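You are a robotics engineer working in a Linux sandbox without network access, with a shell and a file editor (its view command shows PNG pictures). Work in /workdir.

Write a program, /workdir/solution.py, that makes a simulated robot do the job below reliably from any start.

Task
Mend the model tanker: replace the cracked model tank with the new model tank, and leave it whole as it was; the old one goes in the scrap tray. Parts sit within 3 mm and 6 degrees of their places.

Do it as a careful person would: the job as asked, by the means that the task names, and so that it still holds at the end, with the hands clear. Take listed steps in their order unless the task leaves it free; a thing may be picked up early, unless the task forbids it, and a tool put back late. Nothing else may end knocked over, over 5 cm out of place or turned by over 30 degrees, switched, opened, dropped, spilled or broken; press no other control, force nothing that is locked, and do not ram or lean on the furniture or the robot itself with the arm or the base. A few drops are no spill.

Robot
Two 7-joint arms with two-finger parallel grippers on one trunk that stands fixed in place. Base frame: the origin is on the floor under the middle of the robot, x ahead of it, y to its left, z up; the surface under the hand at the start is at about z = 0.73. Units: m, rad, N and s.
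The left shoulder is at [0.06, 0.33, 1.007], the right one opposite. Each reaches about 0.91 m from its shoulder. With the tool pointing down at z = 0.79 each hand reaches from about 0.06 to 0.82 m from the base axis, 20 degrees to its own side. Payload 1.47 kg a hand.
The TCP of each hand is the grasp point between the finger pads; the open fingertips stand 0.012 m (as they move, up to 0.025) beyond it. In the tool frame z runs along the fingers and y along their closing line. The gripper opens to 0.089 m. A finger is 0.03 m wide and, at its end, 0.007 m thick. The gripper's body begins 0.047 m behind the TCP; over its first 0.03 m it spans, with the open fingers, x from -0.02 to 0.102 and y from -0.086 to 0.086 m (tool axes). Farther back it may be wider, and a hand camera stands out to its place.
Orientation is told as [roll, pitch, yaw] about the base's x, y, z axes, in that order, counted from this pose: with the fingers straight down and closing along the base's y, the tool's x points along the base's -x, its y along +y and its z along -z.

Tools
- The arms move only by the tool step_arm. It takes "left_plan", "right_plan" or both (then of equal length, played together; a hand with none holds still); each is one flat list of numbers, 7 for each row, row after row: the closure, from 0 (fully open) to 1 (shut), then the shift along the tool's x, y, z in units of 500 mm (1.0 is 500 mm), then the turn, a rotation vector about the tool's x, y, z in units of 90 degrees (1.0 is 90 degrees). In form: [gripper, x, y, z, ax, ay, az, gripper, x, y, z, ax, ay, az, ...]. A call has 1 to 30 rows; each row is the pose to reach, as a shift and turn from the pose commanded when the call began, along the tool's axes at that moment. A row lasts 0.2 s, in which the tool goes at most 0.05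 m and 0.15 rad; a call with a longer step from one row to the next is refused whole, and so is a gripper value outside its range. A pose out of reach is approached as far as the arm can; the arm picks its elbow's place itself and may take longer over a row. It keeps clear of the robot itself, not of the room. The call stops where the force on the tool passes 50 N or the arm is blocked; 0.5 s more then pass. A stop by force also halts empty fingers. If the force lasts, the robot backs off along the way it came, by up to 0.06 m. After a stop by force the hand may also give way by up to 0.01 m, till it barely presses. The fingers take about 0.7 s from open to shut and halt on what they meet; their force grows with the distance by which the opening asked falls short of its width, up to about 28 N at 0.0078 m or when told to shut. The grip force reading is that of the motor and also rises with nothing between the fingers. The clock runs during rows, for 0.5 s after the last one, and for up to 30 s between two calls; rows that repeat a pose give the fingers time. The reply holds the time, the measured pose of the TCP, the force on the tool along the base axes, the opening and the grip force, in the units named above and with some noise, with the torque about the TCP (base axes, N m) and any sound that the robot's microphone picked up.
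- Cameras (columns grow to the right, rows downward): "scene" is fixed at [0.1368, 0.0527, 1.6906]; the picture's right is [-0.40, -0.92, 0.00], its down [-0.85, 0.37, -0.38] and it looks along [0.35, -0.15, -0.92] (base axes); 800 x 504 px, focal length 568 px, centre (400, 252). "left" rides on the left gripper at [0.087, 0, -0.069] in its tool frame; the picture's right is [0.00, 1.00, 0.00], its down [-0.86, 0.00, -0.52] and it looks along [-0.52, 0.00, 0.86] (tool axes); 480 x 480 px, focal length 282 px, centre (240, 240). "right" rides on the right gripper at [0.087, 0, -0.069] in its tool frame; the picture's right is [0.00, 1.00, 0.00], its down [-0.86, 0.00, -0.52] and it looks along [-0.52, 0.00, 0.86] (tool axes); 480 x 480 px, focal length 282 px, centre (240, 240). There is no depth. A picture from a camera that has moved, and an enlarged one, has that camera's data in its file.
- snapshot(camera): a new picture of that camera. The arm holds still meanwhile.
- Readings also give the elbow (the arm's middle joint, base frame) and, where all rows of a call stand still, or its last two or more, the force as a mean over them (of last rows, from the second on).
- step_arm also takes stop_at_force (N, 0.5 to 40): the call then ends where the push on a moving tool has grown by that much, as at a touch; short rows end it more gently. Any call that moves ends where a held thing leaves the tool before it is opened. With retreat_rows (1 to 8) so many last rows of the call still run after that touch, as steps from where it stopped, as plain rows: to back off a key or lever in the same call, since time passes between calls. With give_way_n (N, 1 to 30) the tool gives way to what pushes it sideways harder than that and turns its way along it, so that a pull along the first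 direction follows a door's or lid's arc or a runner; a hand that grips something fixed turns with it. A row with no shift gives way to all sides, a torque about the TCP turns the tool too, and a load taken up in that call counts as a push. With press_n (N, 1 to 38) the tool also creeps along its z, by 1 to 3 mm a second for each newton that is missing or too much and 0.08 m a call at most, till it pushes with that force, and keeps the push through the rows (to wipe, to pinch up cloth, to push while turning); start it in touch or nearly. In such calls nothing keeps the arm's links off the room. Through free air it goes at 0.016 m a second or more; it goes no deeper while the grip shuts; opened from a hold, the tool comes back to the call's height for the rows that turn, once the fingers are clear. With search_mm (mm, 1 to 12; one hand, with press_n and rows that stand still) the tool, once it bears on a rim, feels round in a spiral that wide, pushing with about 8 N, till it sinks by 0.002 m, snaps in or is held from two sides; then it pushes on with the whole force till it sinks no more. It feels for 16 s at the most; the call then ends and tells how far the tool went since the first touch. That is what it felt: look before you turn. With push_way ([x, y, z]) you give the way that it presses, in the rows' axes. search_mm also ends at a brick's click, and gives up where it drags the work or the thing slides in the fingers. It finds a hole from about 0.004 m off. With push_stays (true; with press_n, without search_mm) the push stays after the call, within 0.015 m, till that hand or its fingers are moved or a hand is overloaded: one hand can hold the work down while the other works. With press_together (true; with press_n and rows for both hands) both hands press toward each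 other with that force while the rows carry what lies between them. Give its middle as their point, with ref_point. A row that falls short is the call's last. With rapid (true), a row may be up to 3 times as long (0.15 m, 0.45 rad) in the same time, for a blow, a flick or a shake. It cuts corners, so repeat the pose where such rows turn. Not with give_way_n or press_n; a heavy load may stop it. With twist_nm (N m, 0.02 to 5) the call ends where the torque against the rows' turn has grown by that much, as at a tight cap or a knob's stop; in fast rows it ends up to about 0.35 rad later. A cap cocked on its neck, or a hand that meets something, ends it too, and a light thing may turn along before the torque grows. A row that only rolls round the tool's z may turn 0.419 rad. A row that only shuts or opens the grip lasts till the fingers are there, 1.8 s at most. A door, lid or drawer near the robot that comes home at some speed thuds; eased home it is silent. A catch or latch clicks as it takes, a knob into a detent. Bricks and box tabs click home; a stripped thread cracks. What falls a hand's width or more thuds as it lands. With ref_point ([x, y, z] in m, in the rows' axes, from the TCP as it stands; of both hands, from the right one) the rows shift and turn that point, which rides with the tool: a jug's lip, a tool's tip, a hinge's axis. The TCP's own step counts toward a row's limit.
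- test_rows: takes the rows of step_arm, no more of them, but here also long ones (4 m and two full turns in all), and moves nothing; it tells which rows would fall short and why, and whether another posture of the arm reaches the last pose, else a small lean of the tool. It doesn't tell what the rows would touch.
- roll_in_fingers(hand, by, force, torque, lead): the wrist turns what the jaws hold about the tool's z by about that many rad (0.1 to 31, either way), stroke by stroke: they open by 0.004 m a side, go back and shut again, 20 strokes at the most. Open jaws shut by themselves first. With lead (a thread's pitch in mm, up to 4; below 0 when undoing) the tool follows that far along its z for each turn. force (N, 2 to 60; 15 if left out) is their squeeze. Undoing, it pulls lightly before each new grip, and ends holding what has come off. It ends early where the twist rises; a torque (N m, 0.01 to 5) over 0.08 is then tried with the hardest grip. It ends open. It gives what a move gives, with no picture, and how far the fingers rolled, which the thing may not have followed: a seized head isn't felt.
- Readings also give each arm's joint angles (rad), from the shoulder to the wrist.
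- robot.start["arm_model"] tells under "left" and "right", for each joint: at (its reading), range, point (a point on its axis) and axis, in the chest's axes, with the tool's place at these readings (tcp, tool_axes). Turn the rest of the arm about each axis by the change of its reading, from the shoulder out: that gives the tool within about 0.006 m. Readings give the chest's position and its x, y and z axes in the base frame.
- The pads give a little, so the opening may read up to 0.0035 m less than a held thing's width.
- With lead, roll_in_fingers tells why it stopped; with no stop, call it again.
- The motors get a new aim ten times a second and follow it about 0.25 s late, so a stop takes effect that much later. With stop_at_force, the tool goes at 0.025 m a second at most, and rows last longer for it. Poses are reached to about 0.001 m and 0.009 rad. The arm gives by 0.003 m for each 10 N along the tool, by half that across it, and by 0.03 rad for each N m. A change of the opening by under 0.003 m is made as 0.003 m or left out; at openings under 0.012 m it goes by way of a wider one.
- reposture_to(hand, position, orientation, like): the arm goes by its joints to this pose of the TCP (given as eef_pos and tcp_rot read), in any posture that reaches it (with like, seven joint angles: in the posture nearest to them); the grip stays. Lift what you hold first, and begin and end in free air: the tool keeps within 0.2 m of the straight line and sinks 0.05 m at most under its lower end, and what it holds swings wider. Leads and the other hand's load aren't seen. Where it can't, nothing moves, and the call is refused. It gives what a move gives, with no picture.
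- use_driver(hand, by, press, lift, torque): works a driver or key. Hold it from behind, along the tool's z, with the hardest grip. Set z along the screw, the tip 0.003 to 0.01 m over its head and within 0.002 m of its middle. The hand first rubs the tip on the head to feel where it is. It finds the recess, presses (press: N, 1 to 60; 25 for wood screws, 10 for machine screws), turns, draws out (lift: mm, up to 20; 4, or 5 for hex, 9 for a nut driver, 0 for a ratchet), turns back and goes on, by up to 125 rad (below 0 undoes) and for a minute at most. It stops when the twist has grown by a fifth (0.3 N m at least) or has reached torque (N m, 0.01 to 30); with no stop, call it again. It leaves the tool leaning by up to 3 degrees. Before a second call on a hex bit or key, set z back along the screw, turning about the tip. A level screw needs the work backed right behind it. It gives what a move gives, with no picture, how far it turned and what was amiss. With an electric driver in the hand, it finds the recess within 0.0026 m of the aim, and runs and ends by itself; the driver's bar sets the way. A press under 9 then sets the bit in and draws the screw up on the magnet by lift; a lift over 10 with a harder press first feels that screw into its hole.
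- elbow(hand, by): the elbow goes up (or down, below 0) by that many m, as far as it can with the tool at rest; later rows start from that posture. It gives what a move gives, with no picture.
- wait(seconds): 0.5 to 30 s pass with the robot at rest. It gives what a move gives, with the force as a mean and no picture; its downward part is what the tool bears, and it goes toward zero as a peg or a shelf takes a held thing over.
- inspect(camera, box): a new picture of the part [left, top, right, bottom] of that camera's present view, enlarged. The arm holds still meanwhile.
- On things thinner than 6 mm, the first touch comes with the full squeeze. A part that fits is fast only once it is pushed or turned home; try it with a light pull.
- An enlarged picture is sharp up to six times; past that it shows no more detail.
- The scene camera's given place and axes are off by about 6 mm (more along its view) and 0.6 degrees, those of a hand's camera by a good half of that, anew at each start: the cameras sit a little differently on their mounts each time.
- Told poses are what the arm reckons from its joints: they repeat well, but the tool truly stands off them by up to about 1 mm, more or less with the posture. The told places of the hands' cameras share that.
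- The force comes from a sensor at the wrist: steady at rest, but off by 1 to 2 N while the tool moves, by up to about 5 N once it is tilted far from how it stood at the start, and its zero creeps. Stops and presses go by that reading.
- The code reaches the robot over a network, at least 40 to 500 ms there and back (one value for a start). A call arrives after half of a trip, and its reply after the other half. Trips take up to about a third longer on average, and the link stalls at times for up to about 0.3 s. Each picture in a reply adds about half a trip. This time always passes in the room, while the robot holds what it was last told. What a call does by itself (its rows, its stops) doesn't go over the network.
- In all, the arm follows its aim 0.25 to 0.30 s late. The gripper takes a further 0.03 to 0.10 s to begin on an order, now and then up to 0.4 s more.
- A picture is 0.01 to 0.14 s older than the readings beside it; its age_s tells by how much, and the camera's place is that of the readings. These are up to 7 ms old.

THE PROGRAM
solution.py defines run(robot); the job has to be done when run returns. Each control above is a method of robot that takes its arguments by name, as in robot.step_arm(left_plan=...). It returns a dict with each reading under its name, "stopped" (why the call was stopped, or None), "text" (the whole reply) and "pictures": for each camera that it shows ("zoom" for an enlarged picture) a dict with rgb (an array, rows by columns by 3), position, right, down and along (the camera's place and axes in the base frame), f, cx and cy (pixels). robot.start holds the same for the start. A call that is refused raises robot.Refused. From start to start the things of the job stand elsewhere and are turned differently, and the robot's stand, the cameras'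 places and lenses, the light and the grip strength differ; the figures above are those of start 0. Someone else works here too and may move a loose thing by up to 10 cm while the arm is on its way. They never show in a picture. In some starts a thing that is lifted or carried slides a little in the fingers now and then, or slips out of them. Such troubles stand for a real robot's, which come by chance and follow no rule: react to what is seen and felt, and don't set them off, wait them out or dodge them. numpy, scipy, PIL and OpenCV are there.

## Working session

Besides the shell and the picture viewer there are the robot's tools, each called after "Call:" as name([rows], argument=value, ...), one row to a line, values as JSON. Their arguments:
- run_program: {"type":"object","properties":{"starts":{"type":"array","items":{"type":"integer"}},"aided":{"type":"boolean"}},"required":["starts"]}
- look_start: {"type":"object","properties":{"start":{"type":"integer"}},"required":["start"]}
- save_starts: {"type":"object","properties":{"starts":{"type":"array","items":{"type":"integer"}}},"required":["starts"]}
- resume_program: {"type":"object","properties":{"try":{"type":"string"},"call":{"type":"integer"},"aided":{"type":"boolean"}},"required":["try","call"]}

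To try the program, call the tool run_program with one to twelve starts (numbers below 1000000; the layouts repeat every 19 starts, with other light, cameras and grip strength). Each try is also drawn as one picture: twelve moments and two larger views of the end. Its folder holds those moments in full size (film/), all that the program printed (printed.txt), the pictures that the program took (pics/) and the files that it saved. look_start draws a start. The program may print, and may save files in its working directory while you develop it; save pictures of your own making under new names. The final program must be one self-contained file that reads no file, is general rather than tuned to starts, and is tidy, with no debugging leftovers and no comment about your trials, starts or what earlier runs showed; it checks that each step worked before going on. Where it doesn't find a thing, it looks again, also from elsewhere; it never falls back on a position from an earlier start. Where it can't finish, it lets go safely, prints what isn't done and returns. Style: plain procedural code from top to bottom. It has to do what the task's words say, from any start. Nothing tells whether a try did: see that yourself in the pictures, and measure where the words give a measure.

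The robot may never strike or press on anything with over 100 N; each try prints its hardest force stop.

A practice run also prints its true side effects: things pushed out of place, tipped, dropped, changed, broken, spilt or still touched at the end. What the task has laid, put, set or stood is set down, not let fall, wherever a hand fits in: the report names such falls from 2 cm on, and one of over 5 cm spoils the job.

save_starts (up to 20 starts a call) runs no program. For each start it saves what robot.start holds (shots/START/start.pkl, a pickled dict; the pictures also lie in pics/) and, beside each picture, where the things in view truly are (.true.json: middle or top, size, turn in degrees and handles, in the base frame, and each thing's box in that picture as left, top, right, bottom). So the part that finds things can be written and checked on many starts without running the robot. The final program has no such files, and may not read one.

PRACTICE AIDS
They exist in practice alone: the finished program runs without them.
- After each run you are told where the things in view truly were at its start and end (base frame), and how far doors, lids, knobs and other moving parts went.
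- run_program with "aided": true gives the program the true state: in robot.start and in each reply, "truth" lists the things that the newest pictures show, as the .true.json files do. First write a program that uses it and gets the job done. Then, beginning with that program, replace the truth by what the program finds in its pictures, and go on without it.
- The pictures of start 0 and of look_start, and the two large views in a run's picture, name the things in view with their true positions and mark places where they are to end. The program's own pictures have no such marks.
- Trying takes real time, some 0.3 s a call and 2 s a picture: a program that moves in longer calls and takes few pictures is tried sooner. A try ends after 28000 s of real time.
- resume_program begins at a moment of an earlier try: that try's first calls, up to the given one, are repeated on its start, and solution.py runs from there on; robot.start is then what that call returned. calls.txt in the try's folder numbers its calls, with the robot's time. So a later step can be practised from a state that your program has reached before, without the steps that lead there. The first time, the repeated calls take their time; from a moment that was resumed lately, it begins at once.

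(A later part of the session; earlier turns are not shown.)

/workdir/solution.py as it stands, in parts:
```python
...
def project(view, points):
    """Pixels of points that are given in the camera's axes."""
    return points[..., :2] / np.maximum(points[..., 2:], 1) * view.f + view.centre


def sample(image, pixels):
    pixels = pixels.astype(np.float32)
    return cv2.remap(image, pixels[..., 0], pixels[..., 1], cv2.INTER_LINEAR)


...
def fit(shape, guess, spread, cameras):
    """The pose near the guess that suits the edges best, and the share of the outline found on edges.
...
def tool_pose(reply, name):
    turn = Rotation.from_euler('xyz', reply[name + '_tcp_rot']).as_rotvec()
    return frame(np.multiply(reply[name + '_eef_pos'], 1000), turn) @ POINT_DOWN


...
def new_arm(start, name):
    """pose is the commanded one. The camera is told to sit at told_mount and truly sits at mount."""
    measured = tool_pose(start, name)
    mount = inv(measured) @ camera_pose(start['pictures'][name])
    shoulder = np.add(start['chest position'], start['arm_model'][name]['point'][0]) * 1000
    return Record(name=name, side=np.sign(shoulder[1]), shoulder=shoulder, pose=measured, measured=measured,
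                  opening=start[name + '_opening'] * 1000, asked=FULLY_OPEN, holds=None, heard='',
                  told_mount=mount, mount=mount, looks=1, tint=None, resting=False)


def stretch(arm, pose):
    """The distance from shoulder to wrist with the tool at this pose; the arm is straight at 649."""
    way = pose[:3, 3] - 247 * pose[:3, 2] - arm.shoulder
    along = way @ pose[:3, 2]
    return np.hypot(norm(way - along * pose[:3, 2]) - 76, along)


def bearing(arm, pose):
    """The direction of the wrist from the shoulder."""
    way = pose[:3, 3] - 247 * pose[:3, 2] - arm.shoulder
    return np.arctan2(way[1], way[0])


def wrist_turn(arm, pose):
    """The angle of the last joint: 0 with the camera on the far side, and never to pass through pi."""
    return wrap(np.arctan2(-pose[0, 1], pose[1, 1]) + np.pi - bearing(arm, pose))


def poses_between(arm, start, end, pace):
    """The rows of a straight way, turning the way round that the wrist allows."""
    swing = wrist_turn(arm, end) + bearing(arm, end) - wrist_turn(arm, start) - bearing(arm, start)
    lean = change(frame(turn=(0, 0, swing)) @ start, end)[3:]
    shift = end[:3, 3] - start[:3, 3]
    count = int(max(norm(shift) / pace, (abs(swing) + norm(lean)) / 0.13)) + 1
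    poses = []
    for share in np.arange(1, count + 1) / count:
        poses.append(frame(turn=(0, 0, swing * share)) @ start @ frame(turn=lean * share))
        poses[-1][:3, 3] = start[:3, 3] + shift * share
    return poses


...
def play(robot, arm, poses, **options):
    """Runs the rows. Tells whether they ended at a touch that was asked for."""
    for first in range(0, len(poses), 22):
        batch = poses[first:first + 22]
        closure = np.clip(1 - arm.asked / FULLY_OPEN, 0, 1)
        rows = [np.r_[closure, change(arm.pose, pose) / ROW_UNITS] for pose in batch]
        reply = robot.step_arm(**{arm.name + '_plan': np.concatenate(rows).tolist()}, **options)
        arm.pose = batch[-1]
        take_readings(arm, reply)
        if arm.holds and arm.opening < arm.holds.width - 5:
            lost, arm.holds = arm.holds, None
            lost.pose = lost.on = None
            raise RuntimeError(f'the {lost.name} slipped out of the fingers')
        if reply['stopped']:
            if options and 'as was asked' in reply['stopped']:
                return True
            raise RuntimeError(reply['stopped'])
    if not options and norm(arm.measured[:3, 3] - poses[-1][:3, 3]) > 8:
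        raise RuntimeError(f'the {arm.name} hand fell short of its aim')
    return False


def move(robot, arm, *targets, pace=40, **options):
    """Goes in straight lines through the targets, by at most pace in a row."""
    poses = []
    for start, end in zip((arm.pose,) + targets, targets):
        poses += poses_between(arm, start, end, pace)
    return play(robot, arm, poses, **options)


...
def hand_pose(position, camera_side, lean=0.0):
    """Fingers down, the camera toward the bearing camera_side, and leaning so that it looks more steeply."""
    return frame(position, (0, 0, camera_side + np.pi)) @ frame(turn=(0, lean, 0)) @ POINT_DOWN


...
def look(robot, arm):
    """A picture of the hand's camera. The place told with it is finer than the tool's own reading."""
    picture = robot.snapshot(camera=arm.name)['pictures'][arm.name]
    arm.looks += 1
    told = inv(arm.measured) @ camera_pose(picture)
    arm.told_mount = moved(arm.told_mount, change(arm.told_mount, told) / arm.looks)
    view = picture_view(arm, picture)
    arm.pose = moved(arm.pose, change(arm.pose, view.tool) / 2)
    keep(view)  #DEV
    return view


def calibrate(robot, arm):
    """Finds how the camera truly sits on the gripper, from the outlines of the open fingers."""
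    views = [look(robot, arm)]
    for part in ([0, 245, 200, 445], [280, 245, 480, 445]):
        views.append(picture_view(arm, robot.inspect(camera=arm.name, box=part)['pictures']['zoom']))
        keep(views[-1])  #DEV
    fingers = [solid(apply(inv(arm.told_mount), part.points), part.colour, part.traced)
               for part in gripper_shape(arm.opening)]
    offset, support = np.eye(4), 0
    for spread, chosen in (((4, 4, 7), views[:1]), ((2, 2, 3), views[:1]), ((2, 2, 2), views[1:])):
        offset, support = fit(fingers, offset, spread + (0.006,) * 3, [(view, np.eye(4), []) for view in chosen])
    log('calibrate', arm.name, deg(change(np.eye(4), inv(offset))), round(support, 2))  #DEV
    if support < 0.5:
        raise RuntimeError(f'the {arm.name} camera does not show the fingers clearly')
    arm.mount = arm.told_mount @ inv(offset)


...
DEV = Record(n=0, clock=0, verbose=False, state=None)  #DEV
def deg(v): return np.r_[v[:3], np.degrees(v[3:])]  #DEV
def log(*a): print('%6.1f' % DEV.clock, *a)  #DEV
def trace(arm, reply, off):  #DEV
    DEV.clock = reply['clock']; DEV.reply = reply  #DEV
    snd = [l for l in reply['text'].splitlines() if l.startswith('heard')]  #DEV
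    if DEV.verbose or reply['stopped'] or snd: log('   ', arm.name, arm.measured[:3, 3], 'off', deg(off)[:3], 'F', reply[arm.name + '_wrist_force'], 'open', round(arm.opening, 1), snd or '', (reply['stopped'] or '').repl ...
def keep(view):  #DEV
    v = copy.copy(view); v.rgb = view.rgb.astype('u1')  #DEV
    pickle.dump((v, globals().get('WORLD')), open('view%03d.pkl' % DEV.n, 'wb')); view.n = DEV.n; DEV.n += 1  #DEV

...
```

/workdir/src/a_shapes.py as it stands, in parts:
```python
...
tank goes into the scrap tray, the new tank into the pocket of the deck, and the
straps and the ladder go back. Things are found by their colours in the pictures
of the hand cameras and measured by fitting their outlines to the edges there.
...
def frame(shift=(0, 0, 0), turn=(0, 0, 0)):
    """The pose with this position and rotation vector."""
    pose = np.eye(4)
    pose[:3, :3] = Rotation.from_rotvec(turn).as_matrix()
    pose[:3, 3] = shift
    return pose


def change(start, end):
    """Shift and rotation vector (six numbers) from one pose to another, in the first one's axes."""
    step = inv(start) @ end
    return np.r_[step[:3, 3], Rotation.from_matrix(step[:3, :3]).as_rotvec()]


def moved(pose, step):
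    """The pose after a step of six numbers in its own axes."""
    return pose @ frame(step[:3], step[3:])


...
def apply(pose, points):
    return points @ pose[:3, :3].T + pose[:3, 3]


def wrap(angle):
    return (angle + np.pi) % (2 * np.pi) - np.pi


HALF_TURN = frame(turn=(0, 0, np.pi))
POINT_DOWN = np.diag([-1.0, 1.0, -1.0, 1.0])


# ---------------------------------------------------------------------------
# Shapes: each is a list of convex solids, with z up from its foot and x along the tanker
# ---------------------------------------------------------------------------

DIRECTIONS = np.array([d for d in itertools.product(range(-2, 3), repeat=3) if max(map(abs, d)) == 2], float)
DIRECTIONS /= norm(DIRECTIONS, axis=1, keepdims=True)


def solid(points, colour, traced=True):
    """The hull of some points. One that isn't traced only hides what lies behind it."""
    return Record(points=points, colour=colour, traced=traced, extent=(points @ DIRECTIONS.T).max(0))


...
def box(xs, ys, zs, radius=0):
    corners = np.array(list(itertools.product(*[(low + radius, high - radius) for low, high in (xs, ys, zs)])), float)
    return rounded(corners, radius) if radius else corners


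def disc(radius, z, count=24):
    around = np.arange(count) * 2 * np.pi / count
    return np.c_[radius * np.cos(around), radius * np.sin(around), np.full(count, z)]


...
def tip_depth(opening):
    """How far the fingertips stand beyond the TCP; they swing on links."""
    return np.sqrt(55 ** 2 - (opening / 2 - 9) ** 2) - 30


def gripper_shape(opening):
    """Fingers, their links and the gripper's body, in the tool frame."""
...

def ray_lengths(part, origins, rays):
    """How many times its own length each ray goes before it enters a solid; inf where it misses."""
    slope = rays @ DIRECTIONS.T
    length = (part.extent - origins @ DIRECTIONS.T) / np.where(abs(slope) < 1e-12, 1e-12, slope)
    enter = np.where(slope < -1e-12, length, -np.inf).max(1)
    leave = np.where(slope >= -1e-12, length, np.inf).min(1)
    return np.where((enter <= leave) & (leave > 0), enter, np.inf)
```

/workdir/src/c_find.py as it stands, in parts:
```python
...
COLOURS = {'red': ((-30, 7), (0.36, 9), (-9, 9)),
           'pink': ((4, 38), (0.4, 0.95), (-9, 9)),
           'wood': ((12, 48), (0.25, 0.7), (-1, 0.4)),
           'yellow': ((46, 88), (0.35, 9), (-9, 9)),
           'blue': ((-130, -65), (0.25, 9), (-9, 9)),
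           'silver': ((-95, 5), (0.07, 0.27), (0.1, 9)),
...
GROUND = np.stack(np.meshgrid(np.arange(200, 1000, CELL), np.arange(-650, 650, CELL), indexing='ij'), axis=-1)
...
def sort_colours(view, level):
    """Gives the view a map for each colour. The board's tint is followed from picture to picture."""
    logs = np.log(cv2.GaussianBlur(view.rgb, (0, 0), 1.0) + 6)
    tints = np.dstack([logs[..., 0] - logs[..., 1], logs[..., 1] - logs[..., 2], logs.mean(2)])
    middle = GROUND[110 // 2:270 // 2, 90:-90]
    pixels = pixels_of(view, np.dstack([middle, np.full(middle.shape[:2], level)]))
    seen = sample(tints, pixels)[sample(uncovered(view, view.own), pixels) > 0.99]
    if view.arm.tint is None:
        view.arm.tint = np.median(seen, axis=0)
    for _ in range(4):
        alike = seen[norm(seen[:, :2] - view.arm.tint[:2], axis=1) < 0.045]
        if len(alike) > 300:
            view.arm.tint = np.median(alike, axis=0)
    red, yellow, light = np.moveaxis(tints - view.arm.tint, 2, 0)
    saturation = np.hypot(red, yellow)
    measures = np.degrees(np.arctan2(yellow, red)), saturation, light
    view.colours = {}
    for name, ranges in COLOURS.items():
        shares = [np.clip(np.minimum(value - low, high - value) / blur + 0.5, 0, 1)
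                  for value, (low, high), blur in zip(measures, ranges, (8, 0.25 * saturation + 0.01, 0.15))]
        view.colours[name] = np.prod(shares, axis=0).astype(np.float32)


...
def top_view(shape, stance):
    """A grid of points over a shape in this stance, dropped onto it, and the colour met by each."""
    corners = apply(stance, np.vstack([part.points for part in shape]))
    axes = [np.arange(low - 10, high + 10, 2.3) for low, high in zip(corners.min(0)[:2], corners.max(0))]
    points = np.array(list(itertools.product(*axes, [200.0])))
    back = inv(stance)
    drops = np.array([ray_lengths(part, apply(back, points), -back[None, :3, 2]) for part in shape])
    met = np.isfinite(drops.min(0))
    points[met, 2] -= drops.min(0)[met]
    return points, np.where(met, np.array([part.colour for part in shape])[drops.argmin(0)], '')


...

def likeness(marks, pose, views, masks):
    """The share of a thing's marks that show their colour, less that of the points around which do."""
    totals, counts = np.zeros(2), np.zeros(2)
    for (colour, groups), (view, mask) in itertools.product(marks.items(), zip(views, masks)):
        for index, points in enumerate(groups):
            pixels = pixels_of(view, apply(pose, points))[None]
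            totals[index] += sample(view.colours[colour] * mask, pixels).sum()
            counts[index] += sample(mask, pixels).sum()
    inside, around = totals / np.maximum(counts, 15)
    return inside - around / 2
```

View /workdir/v/a.png

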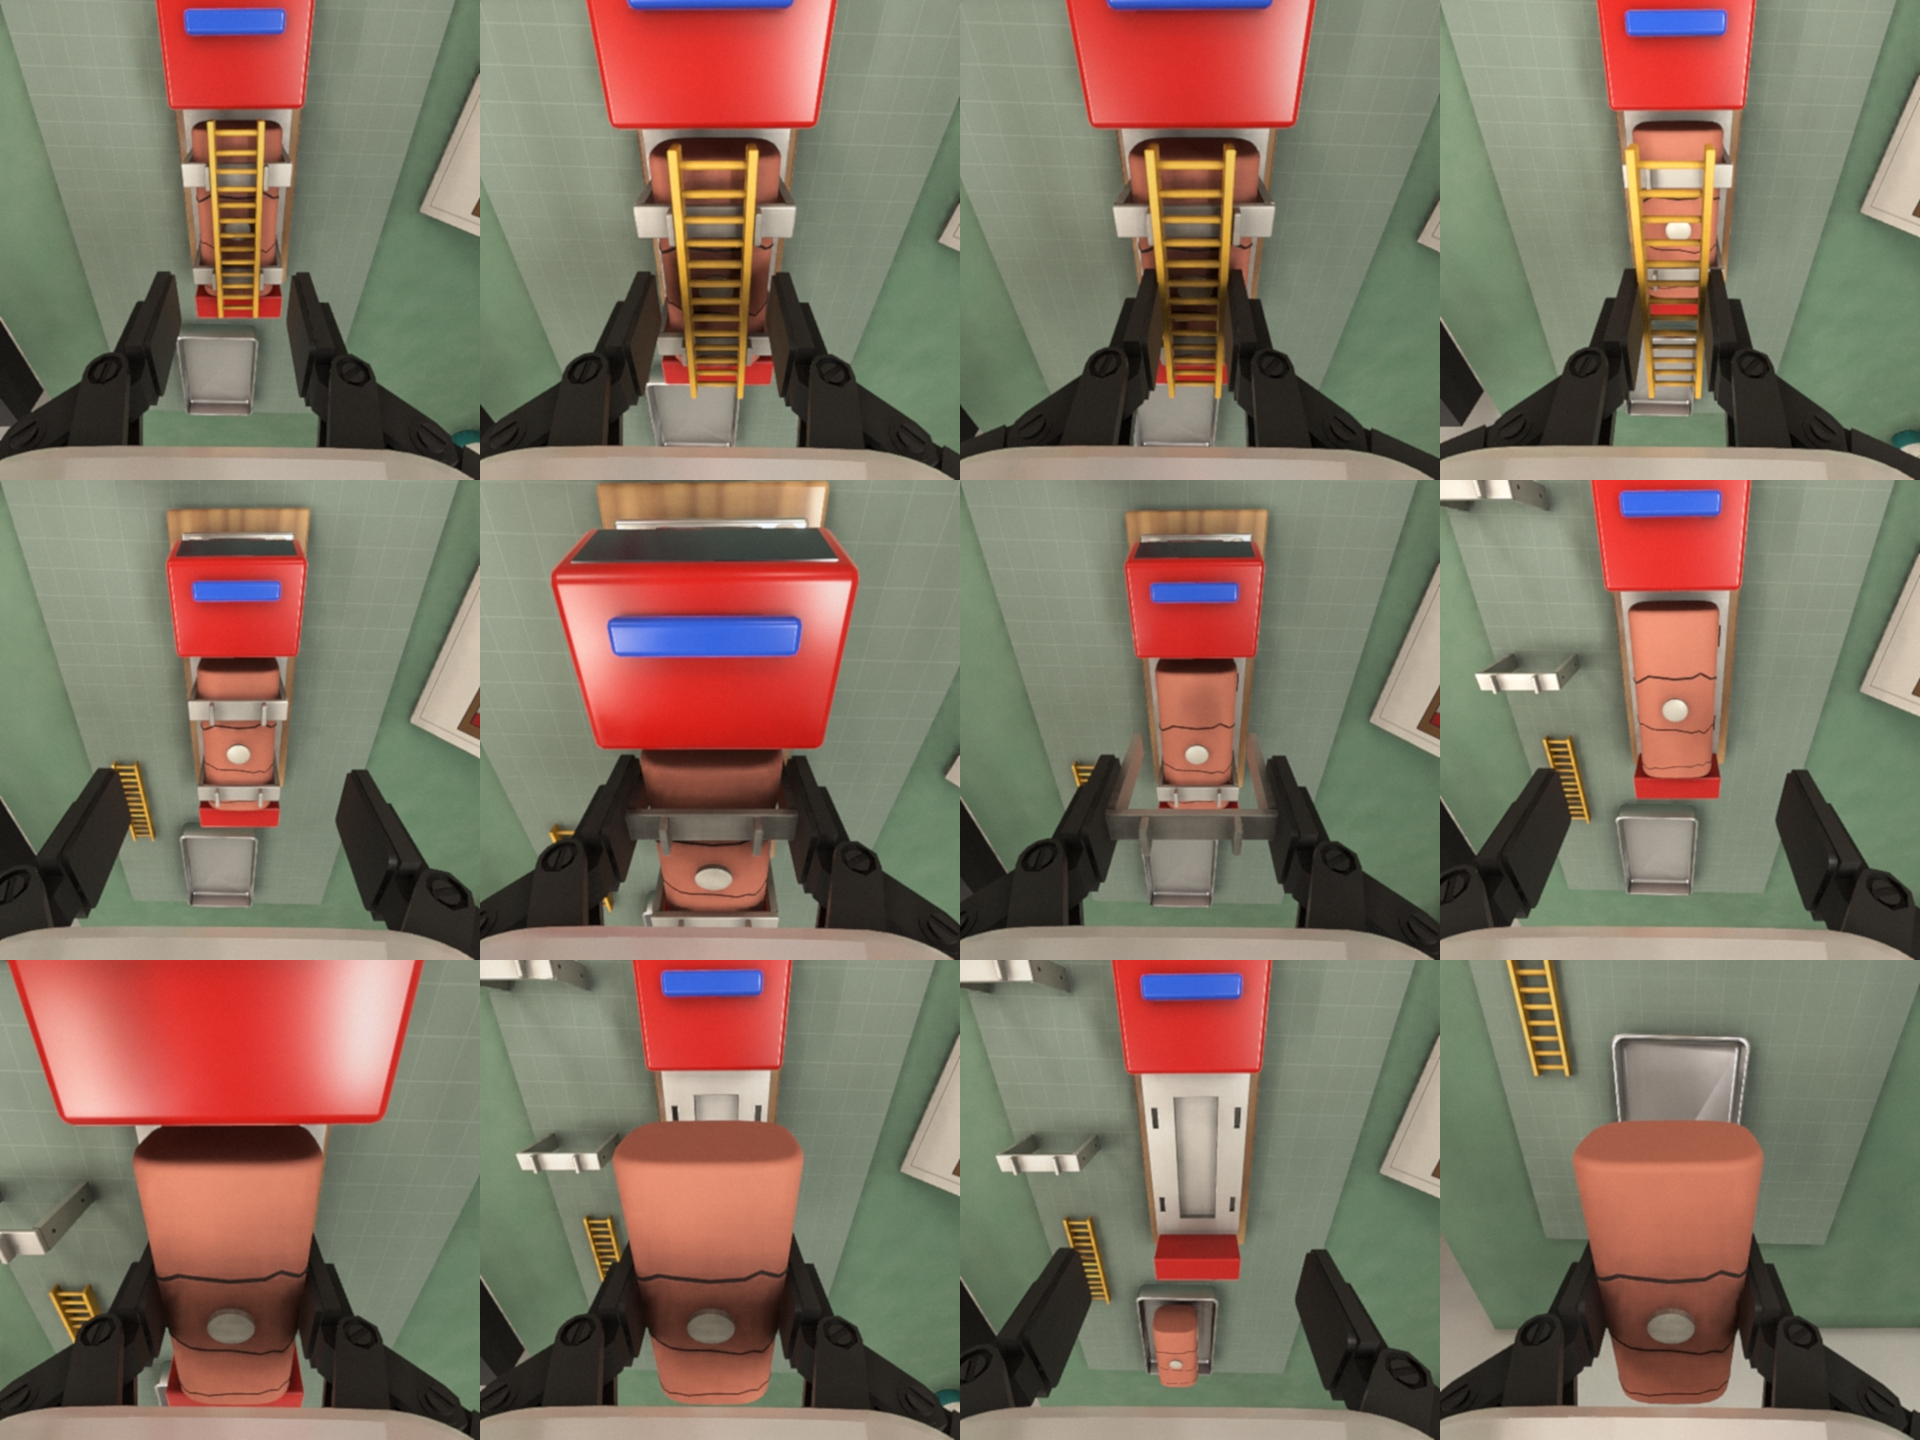

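```bash
cd /workdir; python - <<'E'
import re
a = open('src/a_shapes.py').read()
a = a.replace('''def wrap(angle):
    return (angle + np.pi) % (2 * np.pi) - np.pi
''', '''def wrap(angle):
    return (angle + np.pi) % (2 * np.pi) - np.pi


def agree(one, other, shift, turn):
    """Whether two poses differ by less than this shift and this turn."""
    step = change(one, other)
    return norm(step[:3]) < shift and norm(step[3:]) < turn


def squared(pose):
    """The pose with its steepest axis made exactly vertical, if it nearly is."""
    axis = np.argmax(abs(pose[2, :3]))
    lean = np.cross(pose[:3, axis] * np.sign(pose[2, axis]), (0, 0, 1))
    return pose @ frame(turn=lean @ pose[:3, :3] * (norm(lean) < 0.03))
''')
a = a.replace('''def disc(radius, z, count=24):''', '''def lattice(xs, ys, zs, step=8):
    """Points that fill a box."""
    axes = [np.linspace(low, high, int(np.ceil((high - low) / step)) + 1) for low, high in (xs, ys, zs)]
    return np.stack(np.meshgrid(*axes), axis=-1).reshape(-1, 3)


def disc(radius, z, count=24):''')
a = a.replace('''def ray_lengths(part, origins, rays):''', '''def gripper_points(opening):
    """Points on all that could bump into something: fingers, links, camera and wrist."""
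    tip = np.array([0, opening / 2, tip_depth(opening)])
    half = np.vstack([lattice((-16.5, 16.5), (0, 7), (-36, 0), 12) + tip,
                      lattice((-10, 10), (13, 13), (-13, -13)) + tip,
                      lattice((-19, 19), (2, 22), (-42, -42)) + tip,
                      lattice((-12, 12), (22, 42), (-55, -55)) + tip,
                      lattice((-20, 20), (0, 70), (-47, -47), 12),
                      lattice((20, 104), (0, 30), (-47, -47), 12),
                      lattice((112, 112), (0, 30), (-90, -60), 15),
                      lattice((-48, 48), (0, 48), (-190, -90), 50)])
    return np.vstack([half, half * (1, -1, 1)])


def corners_of(shape):
    return np.vstack([part.points for part in shape])


def ray_lengths(part, origins, rays):''')
open('src/a_shapes.py', 'w').write(a)

c = open('src/c_find.py').read()
c = c.replace("middle = GROUND[110 // 2:270 // 2, 90:-90]", "middle = GROUND[50:150:2, 90:-90:2]").replace("if len(alike) > 300:", "if len(alike) > 100:")
c = c.replace("corners = apply(stance, np.vstack([part.points for part in shape]))", "corners = apply(stance, corners_of(shape))")
c = c[:c.index('def likeness')] + '''def likeness(shape, pose, cameras):
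    """The share of a shape that shows its proper colours, less half the share of its surroundings that does."""
    totals, counts = np.zeros(2), np.zeros(2)
    for view, eye, others in cameras:
        corners = project(view, apply(inv(eye) @ pose, corners_of(shape)))
        low, high = np.clip([corners.min(0) - 12, corners.max(0) + 12], 0, view.rgb.shape[0] - 1)
        pixels = np.random.default_rng(0).uniform(low, high, (900, 2))
        rays = np.c_[(pixels - view.centre) / view.f, np.ones(len(pixels))]
        depths = [ray_lengths(part, back[:3, 3], rays @ back[:3, :3].T)
                  for parts, back in [(s, inv(p) @ eye) for s, p in [(shape, pose)] + others] for part in parts]
        first = np.where(np.isfinite(np.min(depths, axis=0)), np.argmin(depths, axis=0), -1)
        area = np.prod(high - low) / len(pixels)
        for colour in {part.colour for part in shape} & set(COLOURS):
            shown = sample(view.colours[colour], pixels[None])[0]
            inside = np.isin(first, [index for index, part in enumerate(shape) if part.colour == colour])
            totals += area * np.array([shown[inside].sum(), shown[first < 0].sum()])
            counts += area * np.array([inside.sum(), (first < 0).sum()])
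    inside, around = totals / np.maximum(counts, 150)
    return inside - around / 2
'''
open('src/c_find.py', 'w').write(c)
E
cat > src/d_arms.py <<'E'


# ---------------------------------------------------------------------------
# Arms and cameras. Here and below, a step that fails raises RuntimeError.
# ---------------------------------------------------------------------------

FULLY_OPEN = 89.0
ROW_UNITS = np.array([500, 500, 500, np.pi / 2, np.pi / 2, np.pi / 2])


def tool_pose(reply, name):
    turn = Rotation.from_euler('xyz', reply[name + '_tcp_rot']).as_rotvec()
    return frame(np.multiply(reply[name + '_eef_pos'], 1000), turn) @ POINT_DOWN


def camera_pose(picture):
    axes = np.c_[picture['right'], picture['down'], picture['along']]
    return frame(np.multiply(picture['position'], 1000), Rotation.from_matrix(axes).as_rotvec())


def new_arm(start, name):
    """pose is the tool's measured pose and aim the commanded one; told_mount and mount are the
    camera's told and true places on the tool."""
    pose = tool_pose(start, name)
    mount = inv(pose) @ camera_pose(start['pictures'][name])
    shoulder = np.add(start['chest position'], start['arm_model'][name]['point'][0]) * 1000
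    return Record(name=name, side=np.sign(shoulder[1]), shoulder=shoulder, on=None, pose=pose, aim=pose,
                  opening=start[name + '_opening'] * 1000, asked=FULLY_OPEN, holds=None, heard='',
                  told_mount=mount, mount=None, looks=1, tint=None, resting=False)


def stretch(arm, pose):
    """The distance from shoulder to wrist with the tool at this pose; the arm is straight at 649."""
    way = pose[:3, 3] - 247 * pose[:3, 2] - arm.shoulder
    along = way @ pose[:3, 2]
    return np.hypot(norm(way - along * pose[:3, 2]) - 76, along)


def bearing(arm, pose):
    """The direction of the wrist from the shoulder."""
    way = pose[:3, 3] - 247 * pose[:3, 2] - arm.shoulder
    return np.arctan2(way[1], way[0])


def wrist_turn(arm, pose):
    """The angle of the last joint: 0 with the camera on the far side, and never to pass through pi."""
    return wrap(np.arctan2(-pose[0, 1], pose[1, 1]) + np.pi - bearing(arm, pose))


def hand_pose(position, camera_side, lean=0.0):
    """Fingers down, the camera toward the bearing camera_side, and leaning so that it looks more steeply."""
    return frame(position, (0, 0, camera_side + np.pi)) @ frame(turn=(0, lean, 0)) @ POINT_DOWN


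def poses_between(arm, start, end, pace):
    """The rows of a straight way, turning the way round that the wrist allows."""
    swing = wrist_turn(arm, end) + bearing(arm, end) - wrist_turn(arm, start) - bearing(arm, start)
    lean = change(frame(turn=(0, 0, swing)) @ start, end)[3:]
    shift = end[:3, 3] - start[:3, 3]
    count = int(max(norm(shift) / pace, (abs(swing) + norm(lean)) / min(0.13, 0.02 * pace))) + 1
    poses = []
    for share in np.arange(1, count + 1) / count:
        poses.append(frame(turn=(0, 0, swing * share)) @ start @ frame(turn=lean * share))
        poses[-1][:3, 3] = start[:3, 3] + shift * share
    return poses


def take_readings(arm, reply):
    arm.pose = tool_pose(reply, arm.name)
    arm.opening = reply[arm.name + '_opening'] * 1000
    arm.heard += ' '.join(line for line in reply['text'].splitlines() if line.startswith('heard'))
    trace(arm, reply)  #DEV
    if reply['stopped'] or not agree(arm.aim, arm.pose, 4, 0.04):
        arm.aim = arm.pose


def play(robot, arm, poses, **options):
    """Runs the rows. Tells whether they ended at a touch that was asked for."""
    arm.resting = False
    for first in range(0, len(poses), 24):
        batch = poses[first:first + 24]
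        closure = np.clip(1 - arm.asked / FULLY_OPEN, 0, 1)
        rows = [np.r_[closure, change(arm.aim, pose) / ROW_UNITS] for pose in batch]
        reply = robot.step_arm(**{arm.name + '_plan': np.concatenate(rows).tolist()}, **options)
        arm.aim = batch[-1]
        take_readings(arm, reply)
        if arm.holds and (arm.opening < arm.holds.width - 5 or 'left the' in (reply['stopped'] or '')):
            lost, arm.holds = arm.holds, None
            lost.pose, lost.on, lost.found = arm.pose @ lost.pose, None, False
            raise RuntimeError(f'the {lost.name} slipped out of the fingers')
        if reply['stopped']:
            if options and 'as was asked' in reply['stopped']:
                return True
            raise RuntimeError(reply['stopped'])
    if not options and not agree(arm.pose, poses[-1], 8, 0.1):
        raise RuntimeError(f'the {arm.name} hand fell short of its aim')
    return False


def move(robot, arm, *targets, pace=40, **options):
    """Goes in straight lines through the targets, by at most pace in a row."""
    poses = []
    for start, end in zip((arm.aim,) + targets, targets):
        poses += poses_between(arm, start, end, pace)
    return play(robot, arm, poses, **options)


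def set_opening(robot, arm, opening):
    arm.asked = min(opening, FULLY_OPEN)
    play(robot, arm, [arm.aim])


def raise_elbow(robot, arm):
    """Goes by the joints to a posture with the elbow straight above the arm, and so clear of the walls."""
    pose = hand_pose(arm.shoulder + (460, -110 * arm.side, 73), -1.2 * arm.side)
    like = [-arm.side * bearing(arm, pose), 0, 0, 1.74, 0, 1.42, arm.side * wrist_turn(arm, pose)]
    reply = robot.reposture_to(hand=arm.name, position=(pose[:3, 3] / 1000).tolist(), like=np.array(like).tolist(),
                               orientation=Rotation.from_matrix((pose @ POINT_DOWN)[:3, :3]).as_euler('xyz').tolist())
    arm.aim, arm.resting = pose, False
    take_readings(arm, reply)


def picture_view(arm, picture):
    """own: the shapes and poses of the gripper and of what it holds."""
    tool = camera_pose(picture) @ inv(arm.told_mount)
    held = [(arm.holds.shape, tool @ arm.holds.pose)] if arm.holds else []
    return Record(rgb=picture['rgb'].astype(np.float32), f=picture['f'], arm=arm, tool=tool,
                  centre=np.array([picture['cx'], picture['cy']]) - 0.5,
                  own=[(gripper_shape(arm.opening), tool)] + held)


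def snapshot(robot, arm):
    """A picture of the hand's camera. The place told with it is finer than the tool's own reading."""
    picture = robot.snapshot(camera=arm.name)['pictures'][arm.name]
    arm.looks += 1
    told = inv(arm.pose) @ camera_pose(picture)
    arm.told_mount = moved(arm.told_mount, change(arm.told_mount, told) / arm.looks)
    view = picture_view(arm, picture)
    arm.aim = moved(arm.aim, change(arm.aim, view.tool) / 2)
    keep(view)  #DEV
    return view


def calibrate(robot, arm):
    """Finds how the camera truly sits on the gripper, from the outlines of the open fingers."""
    views = [snapshot(robot, arm)]
    for part in ([0, 245, 200, 445], [280, 245, 480, 445]):
        views.append(picture_view(arm, robot.inspect(camera=arm.name, box=part)['pictures']['zoom']))
    fingers = [solid(apply(inv(arm.told_mount), part.points), part.colour, part.traced)
               for part in gripper_shape(arm.opening)]
    offset, support = np.eye(4), 0
    for spread, chosen in (((4, 4, 7), views[:1]), ((2, 2, 3), views[:1]), ((2, 2, 2), views[1:])):
        offset, support = fit(fingers, offset, spread + (0.006,) * 3, [(view, np.eye(4), []) for view in chosen])
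    log('calibrate', arm.name, deg(change(np.eye(4), inv(offset))), round(support, 2))  #DEV
    if support < 0.5:
        raise RuntimeError(f'the {arm.name} camera does not show the fingers clearly')
    arm.mount = arm.told_mount @ inv(offset)
E
grep -rh "stopped" runs/00[4-9]*/printed.txt runs/01*/printed.txt | grep -o "stopped[^;]*" | sed 's/[0-9]\+/N/g' | cut -c1-200 | sort | uniq -c | sort -rn | head -20; sed -n '/^def run/,$p' runs/009_start0/solution.py; sed -n '/^def hand_pose/,/^def picture_view/p' runs/009_start0/solution.py; cat runs/009_start0/calls.txt | cut -c1-200
```

```text
    120 stopped None t N.N
     21 stopped in row N (ri []
      8 stopped stopped in row N (right hand): the force on the tool changed by as much as was asked
      4 stopped in row N (right hand): the force on the tool changed by as much as was asked
      4 stopped in row N (right hand): it sank and bears again, or is held from two sides
      3 stopped in row N (r []
      3 stopped (right hand): the arm was blocked
      1 stopped', 'text', 'clock', 'left_eef_pos', 'left_tcp_rot', 'left_wrist_force', 'left_ft_torque', 'left_opening', 'left_grip_force', 'left_joint angles', 'left_elbow', 'right_eef_pos', 'right_tcp_rot',
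def run(robot):
    arms = [new_arm(robot.start, n) for n in ('left', 'right')]
    DEV.verbose = True
    for a in arms:
        print(a.pose[:3, 3], robot.start[a.name + '_joint angles'])
        take_rest_posture(robot, a); print(DEV.reply[a.name + '_joint angles'])
    for a in arms:
        move(robot, a, hand_pose((560, 240 * a.side, 1080), -a.side * np.pi / 2, 0.54)); print(DEV.reply[a.name + '_joint angles'])
    for a in arms: calibrate(robot, a)
    pickle.dump([a.mount for a in arms], open('mounts.pkl', 'wb'))
def hand_pose(position, camera_side, lean=0.0):
    """Fingers down, the camera toward the bearing camera_side, and leaning so that it looks more steeply."""
    return frame(position, (0, 0, camera_side + np.pi)) @ frame(turn=(0, lean, 0)) @ POINT_DOWN


def rest_pose(arm):
    return hand_pose(arm.shoulder + (270, 30 * arm.side, 50), -0.8 * arm.side)


def take_rest_posture(robot, arm):
    """Goes by the joints to the rest pose, with the elbow straight above the arm and so clear of the walls."""
    pose = rest_pose(arm)
    like = [-arm.side * bearing(arm, pose), -0.7, 0, 2.4, 0, 1.45, arm.side * wrist_turn(arm, pose)]
    reply = robot.reposture_to(hand=arm.name, position=(pose[:3, 3] / 1000).tolist(), like=np.array(like).tolist(),
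                               orientation=Rotation.from_matrix((pose @ POINT_DOWN)[:3, :3]).as_euler('xyz').tolist())
    arm.pose, arm.resting = pose, True
    take_readings(arm, reply)


def picture_view(arm, picture):
1 2.7 s reposture_to
2 5.3 s reposture_to
3 8.4 s step_arm
4 11.3 s step_arm
5 11.5 s snapshot
6 11.8 s inspect
7 12.1 s inspect
8 12.5 s snapshot
9 12.8 s inspect
10 13.1 s inspect
```

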